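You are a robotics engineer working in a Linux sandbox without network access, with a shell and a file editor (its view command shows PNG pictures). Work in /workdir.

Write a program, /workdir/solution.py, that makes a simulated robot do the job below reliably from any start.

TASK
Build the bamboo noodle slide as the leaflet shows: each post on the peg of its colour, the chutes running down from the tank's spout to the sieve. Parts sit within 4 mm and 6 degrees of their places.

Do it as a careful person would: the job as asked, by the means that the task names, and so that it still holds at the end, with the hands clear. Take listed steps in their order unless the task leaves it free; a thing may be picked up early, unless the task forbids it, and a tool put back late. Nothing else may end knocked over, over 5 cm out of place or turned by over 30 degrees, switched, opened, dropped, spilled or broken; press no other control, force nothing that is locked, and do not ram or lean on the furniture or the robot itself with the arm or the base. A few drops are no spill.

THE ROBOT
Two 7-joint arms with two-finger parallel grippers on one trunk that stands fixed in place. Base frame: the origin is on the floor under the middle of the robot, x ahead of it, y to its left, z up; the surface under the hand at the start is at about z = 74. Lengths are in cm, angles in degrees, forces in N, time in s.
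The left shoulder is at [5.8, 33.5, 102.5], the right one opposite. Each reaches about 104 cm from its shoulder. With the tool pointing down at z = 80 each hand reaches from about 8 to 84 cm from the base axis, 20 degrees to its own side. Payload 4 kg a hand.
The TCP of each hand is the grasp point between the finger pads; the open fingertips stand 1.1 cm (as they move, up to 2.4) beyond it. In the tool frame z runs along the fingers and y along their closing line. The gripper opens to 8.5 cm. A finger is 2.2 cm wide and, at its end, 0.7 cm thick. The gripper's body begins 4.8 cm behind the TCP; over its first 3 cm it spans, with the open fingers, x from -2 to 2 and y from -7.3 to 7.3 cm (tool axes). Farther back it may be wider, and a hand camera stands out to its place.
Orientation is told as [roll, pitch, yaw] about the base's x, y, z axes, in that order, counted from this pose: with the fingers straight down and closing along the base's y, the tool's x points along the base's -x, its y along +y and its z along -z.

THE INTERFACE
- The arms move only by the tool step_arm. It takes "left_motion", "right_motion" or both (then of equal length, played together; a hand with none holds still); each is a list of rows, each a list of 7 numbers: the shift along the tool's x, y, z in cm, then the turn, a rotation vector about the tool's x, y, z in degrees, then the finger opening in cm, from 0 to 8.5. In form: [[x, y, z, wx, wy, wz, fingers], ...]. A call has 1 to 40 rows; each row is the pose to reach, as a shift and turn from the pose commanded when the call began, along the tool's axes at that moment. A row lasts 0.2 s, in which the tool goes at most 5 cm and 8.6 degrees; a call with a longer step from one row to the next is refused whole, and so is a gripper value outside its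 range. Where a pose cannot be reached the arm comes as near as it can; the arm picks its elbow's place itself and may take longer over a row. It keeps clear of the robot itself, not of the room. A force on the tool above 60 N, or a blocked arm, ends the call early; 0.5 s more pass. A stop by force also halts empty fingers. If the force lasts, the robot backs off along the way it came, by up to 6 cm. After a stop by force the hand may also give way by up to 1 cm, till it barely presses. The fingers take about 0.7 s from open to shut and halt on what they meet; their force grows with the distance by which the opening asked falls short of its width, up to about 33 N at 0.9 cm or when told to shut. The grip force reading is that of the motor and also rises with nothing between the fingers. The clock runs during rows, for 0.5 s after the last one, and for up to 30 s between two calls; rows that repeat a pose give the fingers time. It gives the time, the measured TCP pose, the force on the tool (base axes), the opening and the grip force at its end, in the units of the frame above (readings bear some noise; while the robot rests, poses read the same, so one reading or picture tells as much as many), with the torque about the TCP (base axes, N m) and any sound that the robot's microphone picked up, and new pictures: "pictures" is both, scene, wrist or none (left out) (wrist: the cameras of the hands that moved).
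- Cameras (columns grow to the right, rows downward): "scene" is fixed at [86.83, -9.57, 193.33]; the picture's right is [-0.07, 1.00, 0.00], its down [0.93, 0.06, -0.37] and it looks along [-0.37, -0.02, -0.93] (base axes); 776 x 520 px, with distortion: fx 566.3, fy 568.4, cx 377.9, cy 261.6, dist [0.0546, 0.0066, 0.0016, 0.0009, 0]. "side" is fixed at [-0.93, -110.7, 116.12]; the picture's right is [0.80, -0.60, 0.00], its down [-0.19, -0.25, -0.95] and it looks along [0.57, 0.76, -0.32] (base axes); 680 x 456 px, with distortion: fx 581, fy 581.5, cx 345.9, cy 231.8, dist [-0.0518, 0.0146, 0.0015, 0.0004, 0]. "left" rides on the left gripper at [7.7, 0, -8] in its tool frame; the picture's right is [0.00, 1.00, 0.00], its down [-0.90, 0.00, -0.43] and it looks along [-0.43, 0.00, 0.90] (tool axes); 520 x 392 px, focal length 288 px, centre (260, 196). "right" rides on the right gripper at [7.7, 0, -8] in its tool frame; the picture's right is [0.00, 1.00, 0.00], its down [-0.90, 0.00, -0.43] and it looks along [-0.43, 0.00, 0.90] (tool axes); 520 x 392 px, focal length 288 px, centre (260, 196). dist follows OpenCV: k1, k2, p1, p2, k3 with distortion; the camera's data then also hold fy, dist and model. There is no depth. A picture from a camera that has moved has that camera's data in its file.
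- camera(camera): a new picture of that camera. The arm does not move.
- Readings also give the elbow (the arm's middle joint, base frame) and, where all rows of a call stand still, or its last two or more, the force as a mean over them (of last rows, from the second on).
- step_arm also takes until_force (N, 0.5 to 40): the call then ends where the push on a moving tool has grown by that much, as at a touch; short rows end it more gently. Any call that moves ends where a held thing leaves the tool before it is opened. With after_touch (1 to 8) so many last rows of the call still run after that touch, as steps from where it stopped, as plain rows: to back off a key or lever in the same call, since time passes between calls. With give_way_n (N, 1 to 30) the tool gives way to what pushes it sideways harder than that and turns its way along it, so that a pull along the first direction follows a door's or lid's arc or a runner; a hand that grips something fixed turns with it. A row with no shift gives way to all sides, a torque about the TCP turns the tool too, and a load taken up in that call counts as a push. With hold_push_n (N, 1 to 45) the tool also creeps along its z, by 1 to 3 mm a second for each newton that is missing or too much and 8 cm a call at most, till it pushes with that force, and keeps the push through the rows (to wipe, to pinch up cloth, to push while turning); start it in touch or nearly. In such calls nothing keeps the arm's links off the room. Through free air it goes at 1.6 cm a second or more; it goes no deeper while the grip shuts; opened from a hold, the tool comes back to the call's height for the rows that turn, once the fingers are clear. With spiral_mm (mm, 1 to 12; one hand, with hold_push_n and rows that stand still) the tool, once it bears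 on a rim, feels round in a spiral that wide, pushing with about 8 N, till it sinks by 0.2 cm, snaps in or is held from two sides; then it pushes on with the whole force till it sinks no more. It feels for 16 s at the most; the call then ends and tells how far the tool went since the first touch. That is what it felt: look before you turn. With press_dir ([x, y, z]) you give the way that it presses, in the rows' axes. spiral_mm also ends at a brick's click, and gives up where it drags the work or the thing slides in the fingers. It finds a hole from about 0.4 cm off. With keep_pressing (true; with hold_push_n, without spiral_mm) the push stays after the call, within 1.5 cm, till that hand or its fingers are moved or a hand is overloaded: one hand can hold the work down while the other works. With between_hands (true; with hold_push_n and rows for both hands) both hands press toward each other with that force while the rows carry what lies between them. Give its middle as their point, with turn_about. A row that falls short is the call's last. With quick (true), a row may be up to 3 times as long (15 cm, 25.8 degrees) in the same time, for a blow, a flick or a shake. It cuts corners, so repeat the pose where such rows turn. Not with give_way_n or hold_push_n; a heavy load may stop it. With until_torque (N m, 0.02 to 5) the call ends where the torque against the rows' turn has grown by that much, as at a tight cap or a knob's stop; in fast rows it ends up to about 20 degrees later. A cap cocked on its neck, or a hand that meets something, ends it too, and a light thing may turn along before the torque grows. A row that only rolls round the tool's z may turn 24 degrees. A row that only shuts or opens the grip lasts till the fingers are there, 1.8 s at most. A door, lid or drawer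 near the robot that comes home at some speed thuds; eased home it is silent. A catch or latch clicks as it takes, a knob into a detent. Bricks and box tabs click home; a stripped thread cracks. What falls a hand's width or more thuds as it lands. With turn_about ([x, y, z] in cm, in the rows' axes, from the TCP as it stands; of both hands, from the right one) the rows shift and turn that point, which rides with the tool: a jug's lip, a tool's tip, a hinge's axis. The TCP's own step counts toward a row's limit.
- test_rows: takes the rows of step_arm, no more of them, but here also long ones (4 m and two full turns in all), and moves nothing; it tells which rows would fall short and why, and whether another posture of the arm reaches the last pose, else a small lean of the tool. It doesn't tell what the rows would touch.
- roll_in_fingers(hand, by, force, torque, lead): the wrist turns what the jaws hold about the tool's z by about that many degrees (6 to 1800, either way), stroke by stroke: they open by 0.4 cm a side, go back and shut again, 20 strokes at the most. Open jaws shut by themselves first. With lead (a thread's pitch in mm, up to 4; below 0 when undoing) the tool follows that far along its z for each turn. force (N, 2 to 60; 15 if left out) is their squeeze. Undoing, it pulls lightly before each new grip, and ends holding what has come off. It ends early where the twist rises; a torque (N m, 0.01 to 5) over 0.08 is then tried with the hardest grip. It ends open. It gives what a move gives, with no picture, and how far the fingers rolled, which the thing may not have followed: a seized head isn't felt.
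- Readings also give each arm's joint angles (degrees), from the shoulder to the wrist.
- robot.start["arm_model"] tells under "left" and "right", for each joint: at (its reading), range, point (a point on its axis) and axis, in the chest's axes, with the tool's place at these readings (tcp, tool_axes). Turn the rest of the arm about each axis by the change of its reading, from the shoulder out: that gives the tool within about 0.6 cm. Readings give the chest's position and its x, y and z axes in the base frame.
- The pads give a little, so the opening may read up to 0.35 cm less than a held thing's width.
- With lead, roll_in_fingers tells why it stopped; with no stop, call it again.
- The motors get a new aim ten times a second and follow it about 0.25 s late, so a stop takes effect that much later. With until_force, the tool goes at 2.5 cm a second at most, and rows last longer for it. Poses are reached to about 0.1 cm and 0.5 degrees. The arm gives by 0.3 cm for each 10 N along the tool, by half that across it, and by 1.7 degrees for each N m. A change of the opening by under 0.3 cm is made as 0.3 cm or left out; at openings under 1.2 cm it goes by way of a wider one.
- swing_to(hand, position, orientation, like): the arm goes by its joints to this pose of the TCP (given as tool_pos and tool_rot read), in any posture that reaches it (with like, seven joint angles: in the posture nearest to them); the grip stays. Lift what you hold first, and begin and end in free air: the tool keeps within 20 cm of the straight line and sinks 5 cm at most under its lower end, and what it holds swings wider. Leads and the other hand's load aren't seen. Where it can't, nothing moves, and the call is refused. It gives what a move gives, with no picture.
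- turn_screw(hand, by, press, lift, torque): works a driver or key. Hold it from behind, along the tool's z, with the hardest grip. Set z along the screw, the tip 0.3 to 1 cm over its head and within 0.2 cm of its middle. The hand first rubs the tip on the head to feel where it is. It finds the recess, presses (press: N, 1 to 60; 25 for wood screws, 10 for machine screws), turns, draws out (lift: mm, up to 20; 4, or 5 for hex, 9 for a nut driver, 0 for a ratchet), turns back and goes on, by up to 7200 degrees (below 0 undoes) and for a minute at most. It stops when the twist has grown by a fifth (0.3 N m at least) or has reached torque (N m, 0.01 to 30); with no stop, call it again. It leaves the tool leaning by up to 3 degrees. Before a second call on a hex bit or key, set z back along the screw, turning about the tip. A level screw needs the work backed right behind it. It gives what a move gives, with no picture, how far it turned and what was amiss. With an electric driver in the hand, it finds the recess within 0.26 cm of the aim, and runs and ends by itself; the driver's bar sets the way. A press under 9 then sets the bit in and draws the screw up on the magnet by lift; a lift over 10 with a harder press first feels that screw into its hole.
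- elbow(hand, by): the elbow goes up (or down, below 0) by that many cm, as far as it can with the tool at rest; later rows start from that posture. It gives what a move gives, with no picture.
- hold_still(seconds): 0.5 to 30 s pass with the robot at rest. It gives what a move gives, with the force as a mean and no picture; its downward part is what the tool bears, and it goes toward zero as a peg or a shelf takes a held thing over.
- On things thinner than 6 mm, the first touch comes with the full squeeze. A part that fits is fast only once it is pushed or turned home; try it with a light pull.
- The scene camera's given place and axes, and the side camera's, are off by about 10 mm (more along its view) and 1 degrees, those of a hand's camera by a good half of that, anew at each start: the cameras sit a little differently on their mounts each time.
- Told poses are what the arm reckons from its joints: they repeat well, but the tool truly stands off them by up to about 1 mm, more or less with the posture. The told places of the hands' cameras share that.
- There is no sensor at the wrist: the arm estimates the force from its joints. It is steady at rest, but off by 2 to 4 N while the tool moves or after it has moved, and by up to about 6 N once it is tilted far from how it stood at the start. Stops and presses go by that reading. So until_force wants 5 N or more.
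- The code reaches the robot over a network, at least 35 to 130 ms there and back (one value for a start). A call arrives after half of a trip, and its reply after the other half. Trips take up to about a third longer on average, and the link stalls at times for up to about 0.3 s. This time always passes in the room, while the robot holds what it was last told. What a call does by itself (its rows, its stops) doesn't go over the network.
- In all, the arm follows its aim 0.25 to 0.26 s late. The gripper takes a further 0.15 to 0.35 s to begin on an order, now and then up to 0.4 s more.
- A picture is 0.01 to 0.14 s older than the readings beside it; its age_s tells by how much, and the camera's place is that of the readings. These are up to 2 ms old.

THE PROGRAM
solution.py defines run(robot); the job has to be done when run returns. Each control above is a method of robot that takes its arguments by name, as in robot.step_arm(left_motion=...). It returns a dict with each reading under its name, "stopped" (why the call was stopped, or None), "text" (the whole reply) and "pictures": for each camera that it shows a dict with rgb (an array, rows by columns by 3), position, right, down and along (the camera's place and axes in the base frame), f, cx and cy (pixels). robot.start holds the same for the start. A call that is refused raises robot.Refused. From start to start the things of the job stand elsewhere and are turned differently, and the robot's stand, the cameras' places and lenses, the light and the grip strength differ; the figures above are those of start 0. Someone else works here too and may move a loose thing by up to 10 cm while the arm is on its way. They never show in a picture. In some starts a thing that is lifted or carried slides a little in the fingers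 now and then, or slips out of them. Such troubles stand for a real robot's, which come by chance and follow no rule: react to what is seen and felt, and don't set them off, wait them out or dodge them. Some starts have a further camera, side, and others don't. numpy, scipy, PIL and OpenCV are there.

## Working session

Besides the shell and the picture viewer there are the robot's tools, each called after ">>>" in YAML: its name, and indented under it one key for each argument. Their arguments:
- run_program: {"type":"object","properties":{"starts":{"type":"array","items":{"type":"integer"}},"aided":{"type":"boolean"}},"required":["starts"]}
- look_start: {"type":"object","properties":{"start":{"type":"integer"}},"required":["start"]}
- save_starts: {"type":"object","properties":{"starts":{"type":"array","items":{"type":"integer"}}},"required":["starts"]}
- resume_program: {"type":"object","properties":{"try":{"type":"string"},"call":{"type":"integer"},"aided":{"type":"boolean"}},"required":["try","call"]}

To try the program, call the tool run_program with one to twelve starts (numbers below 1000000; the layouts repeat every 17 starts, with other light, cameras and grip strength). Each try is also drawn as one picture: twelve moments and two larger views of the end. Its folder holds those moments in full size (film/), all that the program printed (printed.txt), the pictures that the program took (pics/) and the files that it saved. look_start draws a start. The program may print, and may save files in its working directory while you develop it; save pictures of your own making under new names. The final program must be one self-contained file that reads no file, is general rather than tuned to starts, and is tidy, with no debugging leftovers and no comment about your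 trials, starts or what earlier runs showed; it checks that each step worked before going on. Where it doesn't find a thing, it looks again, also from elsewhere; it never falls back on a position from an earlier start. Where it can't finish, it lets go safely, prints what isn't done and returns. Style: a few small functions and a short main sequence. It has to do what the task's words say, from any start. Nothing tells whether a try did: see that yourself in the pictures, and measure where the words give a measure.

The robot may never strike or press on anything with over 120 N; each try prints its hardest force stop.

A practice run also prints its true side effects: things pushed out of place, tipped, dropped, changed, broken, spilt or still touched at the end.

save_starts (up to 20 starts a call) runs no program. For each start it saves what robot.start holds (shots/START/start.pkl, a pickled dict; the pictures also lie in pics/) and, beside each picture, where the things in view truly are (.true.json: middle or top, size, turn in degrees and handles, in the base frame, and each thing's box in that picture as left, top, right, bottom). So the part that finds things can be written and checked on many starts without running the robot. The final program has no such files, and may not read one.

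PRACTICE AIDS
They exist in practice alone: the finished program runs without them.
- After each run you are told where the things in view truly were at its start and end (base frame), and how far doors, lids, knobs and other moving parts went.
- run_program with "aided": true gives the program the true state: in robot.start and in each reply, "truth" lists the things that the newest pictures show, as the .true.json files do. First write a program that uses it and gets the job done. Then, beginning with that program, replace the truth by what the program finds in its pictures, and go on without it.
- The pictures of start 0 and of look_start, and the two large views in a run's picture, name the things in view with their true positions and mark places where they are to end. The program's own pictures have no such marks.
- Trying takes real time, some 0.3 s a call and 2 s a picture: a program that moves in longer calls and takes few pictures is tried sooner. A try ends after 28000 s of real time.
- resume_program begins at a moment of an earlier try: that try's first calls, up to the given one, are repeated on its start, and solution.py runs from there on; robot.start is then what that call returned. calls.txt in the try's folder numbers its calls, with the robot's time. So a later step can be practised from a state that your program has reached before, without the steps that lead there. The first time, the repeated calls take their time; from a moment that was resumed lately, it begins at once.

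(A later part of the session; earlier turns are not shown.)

```bash
cd /workdir; ls runs/061_start135/pics | grep png | tr '\n' ' '; echo; awk '{printf "%s:%s:%s ", $1,$2,substr($4,1,5)}' runs/061_start135/calls.txt | fold -w 200 | sed -n 20,80p; cat mont.py
```

```text
000_left.png 000_right.png 000_scene.png 000_side.png 004_right.png 007_right.png 009_right.png 012_right.png 015_right.png 017_right.png 020_right.png 024_left.png 026_left.png 029_left.png 032_left.png 034_left.png 037_left.png 040_left.png 043_left.png 047_right.png 051_right.png 056_right.png 063_right.png 068_right.png 071_right.png 077_right.png 082_right.png 085_right.png 091_right.png 096_right.png 099_right.png 105_right.png 110_right.png 114_left.png 120_left.png 126_left.png 129_left.png 134_left.png 140_left.png 145_left.png 150_right.png 156_right.png 161_right.png 163_right.png 169_right.png 174_right.png 177_right.png 182_right.png 188_right.png 191_right.png 194_right.png 196_right.png 202_right.png 205_right.png 208_right.png 211_right.png 216_right.png 221_right.png 224_right.png 230_right.png 232_right.png 234_right.png 238_left.png 244_left.png 247_left.png 249_left.png 251_left.png 258_left.png 263_left.png 267_right.png 272_right.png 277_right.png 279_right.png 285_right.png 290_right.png 292_right.png 297_right.png 303_right.png 305_right.png 307_right.png 309_right.png 311_right.png 313_right.png 319_right.png 322_right.png 325_right.png 327_right.png 335_left.png 337_left.png 339_left.png 342_right.png 349_right.png 354_right.png 357_right.png 362_right.png 368_right.png 370_right.png 375_right.png 380_right.png 382_right.png 389_right.png 392_right.png 394_right.png 396_right.png 399_right.png 401_right.png 406_right.png 408_right.png 410_right.png 413_right.png 423_right.png 427_left.png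 432_left.png 437_left.png 440_right.png 442_right.png 446_right.png 449_left.png 451_left.png 453_left.png 456_right.png 458_right.png 460_right.png 462_right.png 465_right.png 468_right.png 470_right.png 473_left.png 475_left.png 477_left.png 479_left.png 481_left.png 483_left.png 486_right.png 488_right.png 492_right.png 494_right.png 498_right.png 503_right.png 509_right.png 511_right.png 513_right.png 517_right.png 519_right.png 521_right.png 523_right.png 525_right.png 528_right.png 530_right.png 532_right.png 535_left.png 537_left.png 539_left.png 541_left.png 543_left.png 545_left.png 549_right.png 551_right.png 553_right.png 555_right.png 557_right.png 559_right.png 561_right.png 563_right.png 565_right.png 567_right.png 569_right.png 572_left.png 574_left.png 576_left.png 578_left.png 580_left.png 582_left.png 586_right.png 588_right.png 591_right.png 593_right.png 595_right.png 597_right.png 599_right.png 601_right.png 603_right.png 605_right.png 607_right.png 610_left.png 612_left.png 614_left.png 617_left.png 619_left.png 621_left.png 624_right.png 626_right.png 628_right.png 631_right.png 633_right.png 635_right.png 637_right.png 639_right.png 641_right.png 643_right.png 645_right.png 648_left.png 650_left.png 653_left.png 656_left.png 658_left.png 660_left.png 663_right.png 666_right.png 668_right.png 670_right.png 672_right.png 674_right.png 676_right.png 678_right.png 680_right.png 682_right.png 684_right.png 687_left.png 689_left.png 691_left.png 694_left.png 696_left.png 698_left.png 701_right.png 703_right.png 705_right.png 707_right.png 709_right.png 711_right.png 713_right.png 715_right.png 717_right.png 719_right.png 721_right.png 724_left.png 726_left.png 728_left.png 730_left.png 732_left.png 734_left.png 738_right.png 740_right.png 742_right.png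 744_right.png 747_right.png 749_right.png 751_right.png 753_right.png 755_right.png 757_right.png 759_right.png 762_left.png 764_left.png 766_left.png 768_left.png 770_left.png 772_left.png 775_right.png 778_right.png 780_right.png 782_right.png 784_right.png 786_right.png 788_right.png 790_right.png 792_right.png 794_right.png 796_right.png 799_left.png 801_left.png 803_left.png 805_left.png 807_left.png 809_left.png 812_right.png 814_right.png 816_right.png 819_right.png 821_right.png 823_right.png 825_right.png 827_right.png 829_right.png 831_right.png 833_right.png 836_left.png 838_left.png 840_left.png 842_left.png 844_left.png 846_left.png 849_right.png 857_left.png 860_left.png 863_left.png 866_right.png 868_right.png 870_right.png 872_right.png 874_right.png 876_right.png 878_right.png 881_left.png 883_left.png 885_left.png 887_left.png 889_left.png 891_left.png 894_right.png 896_right.png 898_right.png 901_right.png 904_right.png 906_right.png 908_right.png 910_right.png 912_right.png 914_right.png 916_right.png 918_right.png 920_right.png 922_right.png 925_left.png 927_left.png 929_left.png 931_left.png 933_left.png 935_left.png 938_right.png 940_right.png 942_right.png 945_right.png 
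tep_ 248:617.3:step_ 249:618.5:step_ 250:620.2:step_ 251:620.3:camer 252:626.6:step_ 253:626.7:camer 254:629.4:step_ 255:630.8:step_ 256:632.3:step_ 257:636.2:step_ 258:636.3:camer 259:638.3:step_ 260
:640.9:step_ 261:642.1:step_ 262:643.8:step_ 263:643.9:camer 264:649.1:step_ 265:649.2:camer 266:653.2:step_ 267:653.3:camer 268:657.7:step_ 269:657.7:camer 270:663.3:step_ 271:663.4:camer 272:674.5:s
tep_ 273:674.6:camer 274:677.8:step_ 275:679.0:step_ 276:680.5:step_ 277:684.9:step_ 278:685.0:camer 279:688.3:step_ 280:690.8:step_ 281:690.8:camer 282:692.8:step_ 283:694.5:step_ 284:694.6:camer 285
:700.0:step_ 286:700.0:camer 287:703.3:step_ 288:704.4:step_ 289:706.0:step_ 290:709.4:step_ 291:715.9:step_ 292:720.7:step_ 293:720.7:camer 294:724.3:step_ 295:724.4:camer 296:730.0:step_ 297:730.1:c
amer 298:743.3:step_ 299:750.0:step_ 300:750.0:camer 301:753.1:step_ 302:754.5:step_ 303:756.1:step_ 304:762.3:step_ 305:764.8:elbow 306:764.8:camer 307:766.4:step_ 308:768.4:step_ 309:769.5:step_ 310
:771.3:step_ 311:771.4:camer 312:776.7:step_ 313:778.5:elbow 314:778.5:camer 315:781.9:step_ 316:783.3:step_ 317:785.0:step_ 318:790.1:step_ 319:790.1:camer 320:793.5:step_ 321:795.7:step_ 322:796.9:s
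tep_ 323:798.6:step_ 324:798.7:camer 325:804.4:step_ 326:804.4:camer 327:807.2:step_ 328:808.3:step_ 329:809.9:step_ 330:815.6:step_ 331:815.7:camer 332:818.3:step_ 333:820.8:step_ 334:822.0:step_ 335
:823.7:step_ 336:823.8:camer 337:832.1:step_ 338:832.1:camer 339:834.8:step_ 340:836.0:step_ 341:837.5:step_ 342:846.9:step_ 343:847.6:step_ 344:847.7:camer 345:851.5:step_ 346:854.5:step_ 347:854.5:c
amer 348:858.5:step_ 349:858.5:camer 350:862.5:step_ 351:862.6:camer 352:864.5:step_ 353:867.7:step_ 354:867.8:camer 355:875.4:step_ 356:875.5:camer 357:876.8:step_ 358:878.6:step_ 359:879.8:step_ 360
:881.6:step_ 361:881.6:camer 362:887.2:step_ 363:887.3:camer 364:890.9:step_ 365:890.9:camer 366:896.5:step_ 367:896.6:camer 368:910.1:step_ 369:911.4:step_ 370:917.6:step_ 371:925.0:step_ 372:932.0:s
tep_ 373:939.0:step_ 374:946.6:step_ 375:949.3:step_ 376:949.4:camer 377:956.7:step_ 378:962.8:step_ 379:964.3:elbow 380:964.4:camer 381:967.1:step_ 382:968.2:step_ 383:969.8:step_ 384:972.5:step_ 385
:972.5:camer 386:974.5:step_ 387:976.2:step_ 388:977.4:step_ 389:979.1:step_ 390:979.2:camer 391:985.1:step_ 392:991.6:step_ 393:991.6:camer 394:993.6:step_ 395:993.7:camer 396:999.9:step_ 397:1001.4:
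elbow 398:1001.5:camer 399:1008.3:step_ 400:1013.3:step_ 401:1013.4:camer 402:1016.8:step_ 403:1016.9:camer 404:1023.9:step_ 405:1023.9:camer 406:1030.3:step_ 407:1034.2:step_ 408:1034.2:camer 409:103
7.0:step_ 410:1037.1:camer 411:1039.9:step_ 412:1040.0:camer 413:1042.4:step_ 414:1042.4:camer 415:1048.4:step_ 416:1050.2:elbow 417:1050.3:camer 418:1053.5:step_ 419:1053.6:camer 420:1056.2:step_ 421
:1056.3:camer 422:1060.2:step_ 423:1064.0:step_ 424:1064.1:camer 425:1066.5:step_ 426:1066.6:camer 427:1069.0:step_ 428:1069.0:camer 429:1075.0:step_ 430:1075.1:camer 431:1077.5:step_ 432:1077.5:camer
 433:1080.2:step_ 434:1080.2:camer 435:1095.4:step_ 436:1098.6:step_ 437:1098.7:camer 438:1102.7:step_ 439:1102.7:camer 440:1109.2:step_ 441:1110.8:elbow 442:1110.8:camer 443:1118.9:step_ 444:1118.9:c
amer 445:1127.8:step_ 446:1128.5:step_ 447:1130.4:elbow 448:1130.5:camer 449:1133.6:step_ 450:1135.0:step_ 451:1136.6:step_ 452:1141.1:step_ 453:1141.2:camer 454:1144.6:step_ 455:1146.7:step_ 456:1148
.1:step_ 457:1149.6:step_ 458:1151.4:step_ 459:1151.5:camer 460:1155.8:step_ 461:1155.8:camer 462:1161.8:step_ 463:1161.9:camer 464:1170.5:step_ 465:1171.5:step_ 466:1171.5:camer 467:1176.8:step_ 468:
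1176.9:camer 469:1179.7:step_ 470:1179.7:camer 471:1182.3:step_ 472:1182.4:camer 473:1184.6:step_ 474:1184.7:camer 475:1190.7:step_ 476:1192.5:elbow 477:1192.5:camer 478:1195.3:step_ 479:1195.4:camer 
480:1198.2:step_ 481:1198.2:camer 482:1202.2:step_ 483:1206.0:step_ 484:1206.1:camer 485:1208.5:step_ 486:1208.6:camer 487:1211.0:step_ 488:1211.1:camer 489:1217.1:step_ 490:1217.2:camer 491:1219.8:st
ep_ 492:1219.9:camer 493:1222.5:step_ 494:1222.6:camer 495:1232.1:step_ 496:1235.3:step_ 497:1235.4:camer 498:1238.8:step_ 499:1238.9:camer 500:1244.9:step_ 501:1244.9:camer 502:1248.0:step_ 503:1248.
0:camer 504:1252.4:step_ 505:1252.5:camer 506:1254.9:step_ 507:1254.9:camer 508:1257.7:step_ 509:1257.8:camer 510:1260.2:step_ 511:1260.2:camer 512:1266.3:step_ 513:1266.3:camer 514:1269.1:step_ 515:1
269.2:camer 516:1271.8:step_ 517:1271.9:camer 518:1275.7:step_ 519:1279.5:step_ 520:1279.6:camer 521:1282.2:step_ 522:1282.3:camer 523:1284.7:step_ 524:1284.8:camer 525:1290.8:step_ 526:1290.8:camer 5
27:1293.5:step_ 528:1293.6:camer 529:1296.2:step_ 530:1296.2:camer 531:1303.2:step_ 532:1306.4:step_ 533:1306.7:camer 534:1310.7:step_ 535:1310.7:camer 536:1317.1:step_ 537:1319.5:elbow 538:1319.6:cam
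er 539:1327.7:step_ 540:1327.7:camer 541:1335.1:step_ 542:1335.2:camer 543:1338.0:step_ 544:1338.0:camer 545:1340.7:step_ 546:1340.7:camer 547:1342.9:step_ 548:1343.0:camer 549:1349.0:step_ 550:1349.0
:camer 551:1351.9:step_ 552:1351.9:camer 553:1354.7:step_ 554:1354.8:camer 555:1358.7:step_ 556:1362.5:step_ 557:1362.5:camer 558:1364.9:step_ 559:1365.0:camer 560:1367.0:step_ 561:1367.0:camer 562:13
73.0:step_ 563:1373.1:camer 564:1375.5:step_ 565:1375.6:camer 566:1377.8:step_ 567:1377.8:camer 568:1384.7:step_ 569:1387.9:step_ 570:1388.0:camer 571:1392.4:step_ 572:1392.4:camer 573:1398.9:step_ 57
4:1398.9:camer 575:1402.7:step_ 576:1403.9:elbow 577:1404.0:camer 578:1408.0:step_ 579:1408.1:camer 580:1410.7:step_ 581:1410.8:camer 582:1413.4:step_ 583:1413.4:camer 584:1415.8:step_ 585:1415.9:came
r 586:1421.9:step_ 587:1421.9:camer 588:1425.0:step_ 589:1425.0:camer 590:1427.6:step_ 591:1427.7:camer 592:1431.5:step_ 593:1435.3:step_ 594:1435.4:camer 595:1438.0:step_ 596:1438.1:camer 597:1440.7:
step_ 598:1443.1:elbow 599:1443.1:camer 600:1449.2:step_ 601:1449.2:camer 602:1451.8:step_ 603:1452.0:camer 604:1454.6:step_ 605:1454.7:camer 606:1461.3:step_ 607:1464.3:step_ 608:1464.3:camer 609:146
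8.9:step_ 610:1471.3:elbow 611:1471.4:camer 612:1478.0:step_ 613:1478.1:camer 614:1486.2:step_ 615:1486.2:camer 616:1489.2:step_ 617:1489.2:camer 618:1491.9:step_ 619:1491.9:camer 620:1494.7:step_ 621
:1494.8:camer 622:1497.2:step_ 623:1497.2:camer 624:1503.3:step_ 625:1503.3:camer 626:1506.3:step_ 627:1506.4:camer 628:1509.0:step_ 629:1509.0:camer 630:1512.9:step_ 631:1516.7:step_ 632:1516.8:camer
 633:1519.2:step_ 634:1519.2:camer 635:1521.8:step_ 636:1521.9:camer 637:1527.9:step_ 638:1527.9:camer 639:1530.5:step_ 640:1530.6:camer 641:1533.0:step_ 642:1533.0:camer 643:1539.6:step_ 644:1542.6:s
tep_ 645:1542.7:camer 646:1546.3:step_ 647:1546.3:camer 648:1552.0:step_ 649:1552.0:camer 650:1560.5:step_ 651:1560.5:camer 652:1564.5:step_ 653:1564.6:camer 654:1567.0:step_ 655:1567.0:camer 656:1569
.9:step_ 657:1569.9:camer 658:1572.1:step_ 659:1572.2:camer 660:1578.2:step_ 661:1578.2:camer 662:1581.5:step_ 663:1581.5:camer 664:1584.1:step_ 665:1584.2:camer 666:1588.0:step_ 667:1591.8:step_ 668:
1591.9:camer 669:1594.5:step_ 670:1594.5:camer 671:1596.9:step_ 672:1597.0:camer 673:1603.0:step_ 674:1603.1:camer 675:1605.2:step_ 676:1605.3:camer 677:1608.1:step_ 678:1608.2:camer 679:1614.7:step_ 
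680:1617.7:step_ 681:1617.8:camer 682:1621.4:step_ 683:1621.4:camer 684:1625.4:step_ 685:1625.5:camer 686:1633.5:step_ 687:1633.6:camer 688:1641.4:step_ 689:1643.7:elbow 690:1643.8:camer 691:1646.2:st
ep_ 692:1646.2:camer 693:1649.0:step_ 694:1649.1:camer 695:1651.5:step_ 696:1651.5:camer 697:1657.5:step_ 698:1657.6:camer 699:1660.4:step_ 700:1660.5:camer 701:1662.8:step_ 702:1662.9:camer 703:1666.
8:step_ 704:1670.5:step_ 705:1670.6:camer 706:1673.2:step_ 707:1673.3:camer 708:1676.1:step_ 709:1676.1:camer 710:1682.1:step_ 711:1682.2:camer 712:1684.6:step_ 713:1684.7:camer 714:1687.5:step_ 715:1
687.5:camer 716:1694.1:step_ 717:1697.5:step_ 718:1697.6:camer 719:1701.6:step_ 720:1701.7:camer 721:1707.7:step_ 722:1707.7:camer 723:1716.2:step_ 724:1716.2:camer 725:1719.6:step_ 726:1719.7:camer 7
27:1722.5:step_ 728:1722.6:camer 729:1725.2:step_ 730:1725.2:camer 731:1727.4:step_ 732:1727.5:camer 733:1733.5:step_ 734:1733.5:camer 735:1736.4:step_ 736:1736.4:camer 737:1739.0:step_ 738:1739.1:cam
er 739:1743.1:step_ 740:1746.9:step_ 741:1746.9:camer 742:1749.7:step_ 743:1749.8:camer 744:1752.0:step_ 745:1752.1:camer 746:1758.1:step_ 747:1758.1:camer 748:1760.5:step_ 749:1760.6:camer 750:1763.2
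:step_ 751:1763.2:camer 752:1769.7:step_ 753:1772.7:step_ 754:1772.8:camer 755:1776.8:step_ 756:1776.8:camer 757:1783.8:step_ 758:1783.9:camer 759:1792.5:step_ 760:1792.6:camer 761:1796.6:step_ 762:17
96.6:camer 763:1799.2:step_ 764:1799.3:camer 765:1802.1:step_ 766:1802.2:camer 767:1804.6:step_ 768:1804.6:camer 769:1810.6:step_ 770:1810.7:camer 771:1813.3:step_ 772:1813.4:camer 773:1815.8:step_ 77
4:1815.8:camer 775:1819.7:step_ 776:1823.6:step_ 777:1823.6:camer 778:1825.8:step_ 779:1825.9:camer 780:1828.1:step_ 781:1828.2:camer 782:1834.2:step_ 783:1834.3:camer 784:1836.7:step_ 785:1836.7:came
r 786:1839.1:step_ 787:1839.2:camer 788:1853.5:step_ 789:1858.1:step_ 790:1858.2:camer 791:1860.9:step_ 792:1862.0:step_ 793:1863.8:step_ 794:1865.4:step_ 795:1871.1:step_ 796:1877.6:step_ 797:1882.8:
step_ 798:1882.9:camer 799:1886.9:step_ 800:1886.9:camer 801:1895.0:step_ 802:1897.5:elbow 803:1897.6:camer 804:1905.3:step_ 805:1909.1:step_ 806:1909.2:camer 807:1912.0:step_ 808:1912.0:camer 809:191
4.7:step_ 810:1914.7:camer 811:1917.1:step_ 812:1917.2:camer 813:1923.2:step_ 814:1923.2:camer 815:1925.8:step_ 816:1925.8:camer 817:1928.4:step_ 818:1928.5:camer 819:1932.4:step_ 820:1936.2:step_ 821
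:1936.3:camer 822:1938.9:step_ 823:1938.9:camer 824:1941.3:step_ 825:1941.4:camer 826:1947.4:step_ 827:1947.5:camer 828:1950.3:step_ 829:1950.4:camer 830:1953.0:step_ 831:1953.1:camer 832:1961.1:step_
 833:1964.1:step_ 834:1964.1:camer 835:1967.5:step_ 836:1967.6:camer 837:1973.6:step_ 838:1973.7:camer 839:1982.1:step_ 840:1983.8:elbow 841:1983.9:camer 842:2006.8:step_ 843:2006.8:camer 844:2014.5:s
tep_ 845:2014.5:camer 846:2016.7:step_ 847:2016.8:camer 848:2026.8:step_ 849:2026.8:camer 850:2029.5:step_ 851:2029.5:camer 852:2032.1:step_ 853:2032.2:camer 854:2034.4:step_ 855:2034.4:camer 856:2040
.4:step_ 857:2040.5:camer 858:2043.3:step_ 859:2043.4:camer 860:2046.0:step_ 861:2046.0:camer 862:2049.9:step_ 863:2053.7:step_ 864:2053.8:camer 865:2056.3:step_ 866:2056.4:camer 867:2058.8:step_ 868:
2058.9:camer 869:2064.9:step_ 870:2065.0:camer 871:2067.4:step_ 872:2067.4:camer 873:2070.0:step_ 874:2070.1:camer 875:2080.5:step_ 876:2083.8:step_ 877:2083.8:camer 878:2088.2:step_ 879:2088.3:camer 
880:2094.7:step_ 881:2094.8:camer 882:2097.8:step_ 883:2099.6:elbow 884:2099.7:camer 885:2106.1:step_ import sys,cv2,numpy as np
def mont(ims,out,cols=2,scale=1.5,labels=None):
    ims=[cv2.resize(i,None,fx=scale,fy=scale,interpolation=cv2.INTER_CUBIC) for i in ims]
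    H=max(i.shape[0] for i in ims);W=max(i.shape[1] for i in ims)
    ims=[cv2.copyMakeBorder(i,0,H-i.shape[0],0,W-i.shape[1],0) for i in ims]
    if labels:
        for i,l in zip(ims,labels): cv2.putText(i,str(l),(5,18),0,0.6,(0,255,255),2)
    while len(ims)%cols: ims.append(np.zeros_like(ims[0]))
    cv2.imwrite(out,np.vstack([np.hstack(ims[k:k+cols]) for k in range(0,len(ims),cols)]))
if __name__=='__main__':
    out,cols,scale=sys.argv[1],int(sys.argv[2]),float(sys.argv[3])
    mont([cv2.imread(f) for f in sys.argv[4:]],out,cols,scale,[f.split('/')[-1] for f in sys.argv[4:]])
```

```bash
cd /workdir; wc -l src/*; cat src/h_task.py
```

```text
   225 src/a_geometry.py
   211 src/b_parts.py
   314 src/c_sight.py
   138 src/d_arm.py
   168 src/e_bench.py
   224 src/f_plan.py
   291 src/g_look.py
   459 src/h_task.py
  2030 total


# ---------------------------------------------------------------- handling

TOUCH, PRESS = 6, 12
SLIPS = [shift(z=down) @ turn(y=swivel) for down in (0, 1.2) for swivel in (0, -18, 18)]
TWIST = (0, 5, 10, 5, 0, -5, -10, -5) * 2 + (0,)
HOPS = [(0, 0), (0, 0), *[(0.19, yaw) for yaw in (90, 270, 30, 210, 150, 330)]]


def reach(bench, plan):
    """Brings the open fingers to a thing after a last look at it; tells why they stopped early, if they did."""
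    hand, thing = plan.hand, plan.thing
    make_way(bench, hand)
    travel(bench, hand, plan.pick @ shift(z=-BACK), plan.grip.opening)
    view, others = hand.look(), bench.things(thing)
    guesses = [thing.T @ other @ inv(thing.T) for other in (SAME, *thing.shape.lookalikes)]
    change, match = track([thing], [view], others, (0.2, 0.2, 0.05, 1, 1, 1.5), (0.7, 0.7, 0.2, 4, 4, 6), guesses)
    seen = settled(as_coloured(thing.after(change), [view], others), others)
    snap("measure", view, [seen], others, round(match, 2), gap(thing.T, seen.T))  # DEV
    grasp, thing.T = seen.T @ inv(thing.T) @ plan.pick, seen.T
    shifted = norm(grasp[:3, 3] - plan.pick[:3, 3]) > 0.8 or norm(turn_of(inv(grasp) @ plan.pick)) > 7
    if match < (THERE if shifted else GONE):
        bench.lose(thing)
    recheck(bench, [view], bench.loose)
    if bench.lost or shifted:
        raise Trouble("things have moved")
    hand.grip = plan.grip
    return hand.play(np.array([grasp @ shift(z=z) for z in np.linspace(-BACK, 0, 10)]), until_force=8)


def pick(bench, plan):
    """Takes hold of a thing, draws it out of where it is and lifts it."""
    hand, thing, stop = plan.hand, plan.thing, reach(bench, plan)
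    if not stop:
        hand.set_fingers(max(plan.grip.width - 1.2, 0))
    note("grasp", stop, hand.read("gripper_width"), plan.grip.width, hand.read("grip_force"), gap(hand.pose, plan.pick))  # DEV
    if stop or not hand.holds:
        let_go(hand)
        bench.lose(thing)
        raise Trouble(f"the fingers missed the {thing.shape.name}")
    bench.remove(thing)
    hand.load = Thing(thing.shape, inv(hand.pose) @ thing.T)
    stuck = bench.on_base(thing) and hand.go(shift(*2 * bench.exit_of(thing)) @ hand.pose, 0.6)
    if stuck or hand.go(shift(z=LIFT) @ hand.pose, 1.5):
        raise Trouble(f"the {thing.shape.name} did not lift")


def push(bench, plan):
    """Shifts a lying thing a little way with the fingertips; where it ends has to be seen."""
    hand = plan.hand
    reach(bench, plan)
    note("roll", hand.reading["stopped"], gap(hand.pose, plan.pick), hand.read("contact_force"))  # DEV
    hand.set_fingers(plan.grip.width)
    hand.go(plan.place @ inv(plan.pick) @ hand.pose, 0.3, until_force=PRESS)
    note("rolled", hand.reading["stopped"], gap(hand.pose, plan.place), hand.read("contact_force"), hand.read("gripper_width"))  # DEV
    hand.set_fingers(plan.grip.opening)
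    hand.go(shift(z=LIFT) @ hand.pose, 0.6)
    bench.lose(plan.thing)


def let_go(hand):
    """Opens the fingers a little and draws them back."""
    hand.set_fingers(hand.grip.opening)
    hand.load = None
    hand.go(hand.pose @ shift(z=-BACK), 1.2)


def measure_load(bench, hand, view):
    """Corrects how the load lies in the fingers, in which it may have slid or swivelled."""
    guesses = [hand.pose @ slip @ inv(hand.pose) for slip in SLIPS]
    roll = 2 if hand.load.shape is CHUTE else 0.4
    change, match = track([hand.carried], [view], bench.things(), (0.1, 0.15, 0.08, roll, 1.2, 0.6),
                          (0.6, 0.15, 0.6, 2.5, 8, 2), guesses, hand.pose)
    thing = hand.carried.after(change)
    snap("load", view, [thing], bench.things(), round(match, 2), gap(SAME, inv(hand.pose) @ thing.T @ inv(hand.load.T)), hand.read("gripper_width"))  # DEV
    if match < GONE or not hand.holds:
        raise Trouble(f"the {thing.shape.name} is not in the fingers as it should be")
    hand.load.T = inv(hand.pose) @ thing.T


def measure_site(bench, step, view):
    """Corrects the base with all that is built on it, and then each part that is to carry the step's part."""
    site, load = [bench.base, *bench.built.values()], view.hand.carried
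    axes = shift(*bench.goal(step)[:3, 3])
    change, match = track(site, [view], bench.things(*site) + [load], FLAT * 0.2, FLAT * 1.2, axes=axes)
    snap("site", view, [Thing(t.shape, change @ t.T) for t in site], bench.things(*site) + [load], round(match, 2), gap(axes, change @ axes))  # DEV
    if match < (GONE + THERE) / 2:
        bench.lost.append(bench.base)
        raise Trouble("the base is not where it was")
    bench.move_base(change)
    for thing in [bench.built[k] for k in dict(step.anchors)]:
        others = bench.things(thing) + [load]
        fitted, match = refit(thing, [view], others, FLAT * (0.1, 0.1, 1, 1, 1, 2), thing.T)
        snap("support", view, [fitted], others, round(match, 2), gap(thing.T, fitted.T))  # DEV
        if match > THERE:
            thing.T = fitted.T
        elif match < GONE and shows([view], thing, others):
            bench.lose(thing)
            raise Trouble(f"the {thing.shape.name} is not where it was")


def placement(bench, hand, goal, per_degree=0.003):
    """A tool pose that has the load at a goal and the gripper clear of things; turning there has its cost."""
    poses = goal @ hand.load.shape.spins @ inv(hand.load.T)
    turning = np.array([norm((course_of(hand.side, T) - hand.course)[3:]) for T in poses])
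    room = Room(bench.things() + bench.lost, margin=0.06)
    pose = room.cheapest(hand.side, poses, strain(hand.side, poses) + per_degree * turning, hand.grip)[1]
    if pose is None:
        raise Trouble(f"the {hand.load.shape.name} cannot be placed in this grip")
    return pose


def peek(bench, hand, step, above):
    """A pose at or beside the one given that shows both the load's foot and the parts that are to carry it."""
    def open_to(T, points, blockers):
        eye, ahead = moved(T, CAMERA), moved(inv(T), points) - CAMERA
        inside = np.abs(np.degrees(np.arctan2(-ahead[:, 0], ahead[:, 2])) - CAMERA_SLANT) < 32
        return np.mean(inside & (cast(blockers, eye, unit(points - eye))[0] > norm(points - eye, axis=1)))

    def worth(T):
        load, gripper = Thing(hand.load.shape, T @ hand.load.T), Thing(gripper_of(hand.grip.width), T)
        shown = open_to(T, load.T[:3, 3] + square, bench.built.values()) / 2
        shown += sum(open_to(T, mark + square, [load, gripper]) / len(marks) for mark in marks)
        return shown - 0.02 * norm(T[:3, 3] - above[:3, 3])

    square = np.array([(x, y, 0.3) for x in (-1.2, 1.2) for y in (-1.2, 1.2)])
    marks = [moved(bench.built[k].T, point) for k, point in step.anchors]
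    room, boxes = bench.room(), gripper_boxes(hand.grip.width, hand.grip.width)
    poses = [shift(*turn(z=yaw)[:3, 0] * far) @ above for far in (2.5, 4.5, 6.5, 8) for yaw in range(0, 360, 30)]
    poses = [T for T in poses if slack(hand.side, T) > 6 and min(room.gaps(hand.side, T, boxes, hand.load)) > 1.3]
    return max([above, *poses], key=worth)


def lower_home(hand, place, depth):
    """Lowers the load till it bears, and presses if it catches; tells whether it is home and can be let go."""
    def short():
        return hand.pose[2, 3] - place[2, 3]

    hand.go(shift(z=-0.5) @ place, 0.4, until_force=TOUCH)
    note("touch", bool(hand.reading["stopped"]), round(short(), 2), hand.read("contact_force"), gap(place, hand.pose))  # DEV
    if 0.15 < short() < depth - 0.25:
        hand.play([hand.pose] * 4, hold_push_n=PRESS, press_dir=(-UP @ hand.pose[:3, :3]).tolist())
        note("press", round(short(), 2), hand.read("contact_force"), gap(place, hand.pose))  # DEV
    return -0.45 < short() < np.clip(depth - 0.3, 0.3, 0.7) and hand.holds


def on_both_posts(bench, hand, step):
    """Whether both legs of the held chute are home; if one has caught, the chute may settle between loose fingers."""
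    legs, shut = [moved(inv(step.T) @ STEPS[k].T, point) for k, point in step.anchors], hand.opening
    for openings in ((), (hand.grip.width + 0.4, shut)):
        for opening in openings:
            hand.set_fingers(opening)
        measure_load(bench, hand, hand.look())
        note("legs", (moved(hand.carried.T, legs) - moved(bench.goal(step), legs)).ravel())  # DEV
        if (moved(hand.carried.T, legs) - moved(bench.goal(step), legs))[:, 2].max() < 0.45:
            return True
    return False


def length_in_boss(view, spout, way):
    """How much of the spout's leading end the boss hides; copper is a much stronger colour than cane."""
    axis = spout.T[:3, 2] * np.sign(spout.T[:3, 2] @ way)
    facing = unit(np.cross(axis, np.cross(view.T[:3, 3] - spout.centre, axis)))
    spots = view.project(spout.centre + 0.55 * facing + np.arange(2.4, 0.3, -0.05)[:, None] * axis)[0]
    rgb = cv2.remap(view.rgb, spots[None].astype("f4"), None, cv2.INTER_LINEAR)[0]
    strength = 1 - rgb.min(1) / (rgb.max(1) + 1)
    return 0.2 + 0.05 * np.sum(strength > np.median(strength[-8:]) + 0.2)


def twist_home(hand, place, way, depth):
    """Slides the spout in, and twists it to and fro: a plain push binds and only tips the tank back.

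    It is held a little high, as the boss rises while the tank gives way, and then eased back till the tank is upright.
    """
    twist = np.array([nudged(place, np.r_[0.3 * way + 0.1 * UP, roll * way], hand.load.centre) for roll in TWIST])
    stop = hand.go(shift(*0.1 * (way + UP)) @ place, 0.3, until_force=TOUCH)
    inside = length_in_boss(hand.look(), hand.carried, way)
    note("slide", "#", round(inside, 2), hand.read("contact_force"), gap(place, hand.pose))  # DEV
    for enough in (np.inf, depth - 0.17):
        if not stop and 0.35 <= inside < enough:
            stop = hand.play(twist[slack(hand.side, twist) > 0], until_force=PRESS)
            inside = length_in_boss(hand.look(), hand.carried, way)
            note("slide", "#", "twist", round(inside, 2), hand.read("contact_force"), gap(place, hand.pose), stop)  # DEV
    return hand.holds and inside > depth - 0.37 and not hand.go(shift(*0.1 * way) @ place, 0.3)


def insert(bench, hand, step, hop):
    """Measures the load and its place and tries once to bring it home, off the aim by a hop (length and heading)."""
    way = bench.way(step)
    hover = shift(*-way * (step.depth + 1.2))
    travel(bench, hand, peek(bench, hand, step, shift(z=1.2) @ hover @ placement(bench, hand, bench.goal(step))))
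    view = hand.look()
    measure_load(bench, hand, view)
    measure_site(bench, step, view)
    aside = hop[0] * turn(*way * hop[1])[:3, :3] @ hand.pose[:3, 1]
    place = shift(*aside) @ placement(bench, hand, bench.goal(step), per_degree=1)
    travel(bench, hand, hover @ place)
    home = twist_home(hand, place, way, step.depth) if step.shape is SPOUT else lower_home(hand, place, step.depth)
    if home and (step.shape is not CHUTE or on_both_posts(bench, hand, step)):
        return True
    note("MISS", hop)  # DEV
    hand.go(hover @ place, 0.6)
    return False


def mount(bench, hand, index):
    """Puts the load in its place, lets go and checks that it sits there."""
    step, taken = STEPS[index], hand.load.T
    for hop in HOPS:
        if insert(bench, hand, step, hop):
            break
        slid = hand.load.T @ inv(taken)
        if hop is HOPS[-1] or norm(slid[:3, 3]) > 1 or norm(turn_of(slid)) > 12:
            raise Trouble(f"the {step.shape.name} does not go home in this grip")
    bench.built[index] = Thing(step.shape, bench.goal(step))
    let_go(hand)
    confirm(bench, index, [hand.look()], aside=0.3)


def lower_and_let_go(bench, hand, place):
    """Lowers the load toward a pose of the tool till it, or a fingertip, touches, and notes how it comes to lie."""
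    hand.go(shift(z=-0.8) @ place, 0.4, until_force=TOUCH)
    note("down", gap(place, hand.pose))  # DEV
    thing = hand.carried
    let_go(hand)
    bench.add(refit(thing, [hand.look()], bench.things(), (0.4, 0.4, 0.3, 4, 4, 3))[0])


def set_down(bench, hand, spot):
    """Carries the load to a free spot and leaves it there."""
    travel(bench, hand, shift(z=1.5) @ placement(bench, hand, shift(z=1) @ spot))
    with suppress(Trouble):
        measure_load(bench, hand, hand.look())
    if not hand.holds:
        raise Trouble(f"the {hand.load.shape.name} has slipped out")
    above = placement(bench, hand, shift(z=1) @ spot, per_degree=1)
    travel(bench, hand, above)
    lower_and_let_go(bench, hand, shift(z=-1) @ above)


def put_away(bench, hand):
    """Sets the load down on the first free spot that its grip allows: upright, lying, or else as it hangs."""
    shape, room = hand.load.shape, bench.room()
    for rest in (*shape.rests, shape.grounded(hand.carried.T)):
        for spot in free_spots(shape, rest, room, bench.area, hand.carried.centre)[:300]:
            poses = shift(z=1) @ spot @ shape.spins @ inv(hand.load.T)
            if room.cheapest(hand.side, poses, strain(hand.side, poses), hand.grip, 12)[1] is not None:
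                return set_down(bench, hand, spot)
    raise Trouble(f"there is no room to set the {shape.name} down")


# ---------------------------------------------------------------- the job

ATTEMPTS = 12


def plan_detour(bench, thing, rest, goal, room):
    """A move to a free spot from which the thing can go on to its goal, if it has one, or be raised further."""
    raised = [inv(rest) @ other for other in thing.shape.rests if other[2, 2] > rest[2, 2] + 0.1]
    best, best_spot = NO_PLAN, None
    spots = free_spots(thing.shape, rest, bench.room() if goal is None else room, bench.area, thing.centre)
    for count, spot in enumerate(spots[:600:5]):
        if count >= 40 and best.hand:
            break
        plan = plan_move(bench.hands, thing, spot, room, bench.whims, False, best.cost)
        cost = plan.cost + norm(spot[:3, 3] - thing.centre) / 12
        if cost < best.cost and goal is not None:
            onward = [(goal, True)] + [(spot @ change, False) for change in raised]
            cost += min(plan_move(bench.hands, Thing(thing.shape, spot), T, room, bench.whims, firm,
                                  best.cost - cost).cost for T, firm in onward)
        if cost < best.cost:
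            best, best_spot = plan._replace(cost=cost - 1), spot
    return best, best_spot


def plan_best(bench, things, goal):
    """The best move of one of the things: straight to the goal, if any, or to a spot if that is much easier."""
    rooms, best = {thing: bench.room(thing) for thing in things}, (np.inf, NO_PLAN, None)
    rooms = {thing: room for thing, room in rooms.items() if not room.covers(thing, bench.exit_of(thing))}
    for rest, extra in zip([None, *things[0].shape.rests], (0, 9, 30, 55, 80, 105)):
        for thing, room in rooms.items() if extra < best[0] else ():
            if rest is not None:
                plan, spot = plan_detour(bench, thing, rest, goal, room)
                best = min(best, (plan.cost + extra, plan, spot), key=itemgetter(0))
            elif goal is not None:
                plan = plan_move(bench.hands, thing, goal, room, bench.whims)
                best = min(best, (plan.cost + 4 * max(bench.setbacks - 2, 0), plan, None), key=itemgetter(0))
    return best[1:]


def takeable(bench, thing, room):
    """Whether a hand could lift a thing out of a room; a part in its place takes a firm grip."""
    firm = any(sits_at(thing, bench.base.T @ step.T) for step in STEPS if step.shape is thing.shape)
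    return (not room.covers(thing, bench.exit_of(thing))
            and plan_move(bench.hands, thing, thing.T, room, np.zeros, firm).hand is not None)


def plan_push(bench, thing, room, grip, poses, way):
    """The best move that shifts a thing along a way with the fingertips, from one of the poses."""
    plans = [NO_PLAN]
    for hand in bench.hands:
        costs = strain(hand.side, poses) + np.arange(len(poses)) / 4 + bench.whims(len(poses))
        costs += [room.crowding(hand.side, shift(*way) @ T, grip) for T in poses]
        cost, T = room.cheapest(hand.side, poses, costs, grip)
        plans += [] if T is None else [Plan(cost, hand, thing, grip, T, shift(*way) @ T)]
    return min(plans, key=itemgetter(0))


def plan_roll(bench, post):
    """A move that rolls a lying post away from what it lies against; a fingertip comes down just behind its top."""
    bare, plans = Room([bench.base, *bench.fixtures]), [NO_PLAN]
    lying = post.shape in POSTS.values() and abs(post.T[2, 2]) < 0.3
    for ahead in np.outer((1, -1), unit(np.cross(UP, post.T[:3, 2]))) if lying else ():
        if takeable(bench, post.after(shift(*1.5 * ahead)), bare):
            behind = frame(np.c_[np.cross(ahead, UP), ahead, UP], post.centre) @ shift(0, -0.7, 0.75)
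            poses = np.array([behind @ shift(x) @ turn(x=-10) @ turn(y=tilt) @ shift(y=RAKE.width / 2) @ turn(z=flip)
                              @ RAKE.T for x in (0, -1.5, 1.5) for tilt in (0, -25, 25) for flip in (0, 180)])
            plans.append(plan_push(bench, post, bench.room(post), RAKE, poses, 3 * ahead))
    return min(plans, key=itemgetter(0))


def plan_drag(bench, spout):
    """A move that draws the spout from the head of a chute to its middle; the fingertips only just reach round it."""
    for chute in bench.placed(CHUTE) if spout.shape is SPOUT else ():
        bed = chute.T @ BED
        x, y, z = moved(inv(bed), spout.centre)
        if -9 < x < -1 and np.hypot(y, z) < 0.7 and not takeable(bench, spout, bench.room(spout)):
            poses = np.array([bed @ shift(x + down, y, 0.1) @ turn(z=flip) @ PINCH.T
                              for flip in (180, 0) for down in (1, 0, 2)])
            return plan_push(bench, spout, bench.room(spout, chute), PINCH, poses, bed[:3, :3] @ (1 - x, 0, 0.3))
    return NO_PLAN


def first_to_go(bench, thing, stuck=()):
    """The thing itself if it can be taken, else the first that has to make way for it; None if that is no help."""
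    others = [other for other in (*bench.built.values(), *bench.loose) if other not in (thing, *stuck)]
    if takeable(bench, thing, bench.room(thing)):
        return thing
    if not takeable(bench, thing, bench.room(thing, *others)):
        return None
    for other in sorted(others, key=lambda other: (not bench.carries(other), -norm(other.centre - thing.centre))):
        rest = [each for each in others if each is not other]
        others = rest if takeable(bench, thing, bench.room(thing, *rest)) else others
    return first_to_go(bench, max(others, key=lambda other: other.centre[2]), (*stuck, thing))


def walled_in(bench, part):
    """The loose things that no hand could take any more once a part is built."""
    room, around = Room(bench.things(*bench.loose) + [part]), cKDTree(np.vstack([part.skin, bench.base.skin]))
    return [thing for thing in bench.loose
            if around.query(thing.skin)[0].min() < 10 and not takeable(bench, thing, room)]


def next_move(bench, step):
    """What to move next for a step, a part or what is in its way, and the spot for it if not its place."""
    part, strays = Thing(step.shape, bench.goal(step)), list(filter(bench.on_base, bench.loose))
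    things = [thing for thing in bench.loose if thing.shape is step.shape]
    if not things:
        raise Trouble(f"no {step.shape.name} is to be seen")
    plan, spot = plan_best(bench, [thing for thing in things if thing in strays] or things, part.T)
    for thing in dict.fromkeys([*strays, *(walled_in(bench, part) if plan.hand else things), part]):
        first, drag = thing if thing is plan.thing else first_to_go(bench, thing), plan_drag(bench, thing)
        if drag.hand:
            return drag, None
        if not first or first not in (part, plan.thing):
            aside = plan_best(bench, [first], None) if first else (plan_roll(bench, thing), None)
            if aside[0].hand:
                return aside
    if not plan.hand:
        plan, spot = plan_best(bench, things, part.T)
    if plan.hand:
        return plan, spot
    for thing in things:
        bench.lose(thing)
    raise Trouble(f"the {step.shape.name} cannot be reached")


def empty_hands(bench):
    """Sets down what is still held after some trouble; a load that is gone counts as lost below the hand."""
    for hand in bench.hands:
        if hand.load and hand.holds:
            put_away(bench, hand)
        elif hand.load:
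            bench.lose(Thing(hand.load.shape, shift(*hand.carried.centre[:2], TABLE_TOP) @ hand.load.shape.rests[0]))
            hand.load = None


def advance(bench):
    """Makes one move toward the first step of the leaflet that isn't done."""
    if not bench.surveyed:
        survey(bench, scatter=bench.setbacks)
    empty_hands(bench)
    look_for_missing(bench)
    checkpoint(bench, bench.to_do()[0] if bench.to_do() else 18)  # DEV
    for index in bench.to_do()[:1]:
        plan, spot = next_move(bench, STEPS[index])
        note("plan", index, plan.hand.side, round(plan.cost, 1), desc(plan.thing), course_of(plan.hand.side, plan.pick), course_of(plan.hand.side, plan.place), spot is not None)  # DEV
        if plan.grip is RAKE or plan.grip is PINCH:
            return push(bench, plan)
        pick(bench, plan)
        if spot is None:
            mount(bench, plan.hand, index)
        else:
            set_down(bench, plan.hand, spot)


def inspect(bench):
    """Looks at the finished slide from all round; a part that sits right vouches for those that carry it."""
    views, site = overview(bench), [bench.base, *bench.built.values()]
    bench.move_base(fit(site, views, bench.things(*site), FLAT * 0.3)[0])
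    for index, thing in list(bench.built.items()):
        if not bench.carries(thing):
            confirm(bench, index, views)


def build(bench, refused):
    """Works through the leaflet, and tries each step again when something goes wrong."""
    attempts = Counter()
    while bench.to_do():
        index = bench.to_do()[0]
        if attempts[index] == ATTEMPTS:
            raise Trouble(f"the {STEPS[index].shape.name} could not be put in its place")
        try:
            advance(bench)
            bench.setbacks = 0
            if not bench.to_do():
                inspect(bench)
        except (Trouble, refused) as trouble:
            note("TROUBLE", index, trouble)  # DEV
            print(f"Trying again: {trouble}.")
            bench.setbacks += 1
        attempts[index] += 1


def unload(bench, hand):
    """Sets down what a hand holds right below it."""
    if hand.load:
        lower_and_let_go(bench, hand, shift(z=-bench.room().height(hand.carried.skin)) @ hand.pose)


def withdraw(bench, refused):
    """Sets down whatever is held and takes both hands away."""
    for action in (empty_hands, *(partial(last, hand=hand) for last in (unload, park) for hand in bench.hands)):
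        try:
            action(bench)
        except (Trouble, refused) as trouble:
            print(f"While withdrawing: {trouble}.")


def run(robot):
    bench = Bench(robot)
    try:
        build(bench, robot.Refused)
    except (Trouble, robot.Refused) as trouble:
        print(f"Stopped: {trouble}.")
    withdraw(bench, robot.Refused)
    left = ", ".join(STEPS[index].shape.name for index in bench.to_do())
    print(f"Not in place: {left}." if left else "The slide is built.")
```

```bash
cd /workdir; P=runs/061_start135/pics; python mont.py v/a.png 5 0.6 $P/{309_right,311_right,313_right,319_right,322_right,325_right,327_right,335_left,337_left,339_left,342_right,349_right,354_right,357_right,362_right,368_right,370_right,375_right,380_right,382_right}.png; python mont.py v/b.png 5 0.6 $P/{389_right,392_right,394_right,396_right,399_right,401_right,406_right,408_right,410_right,413_right,423_right,427_left,432_left,437_left,440_right,442_right,446_right,449_left,451_left,453_left,456_right,458_right,492_right,494_right,498_right,503_right,509_right,511_right,513_right,517_right}.png
```

```text
(no output)
```

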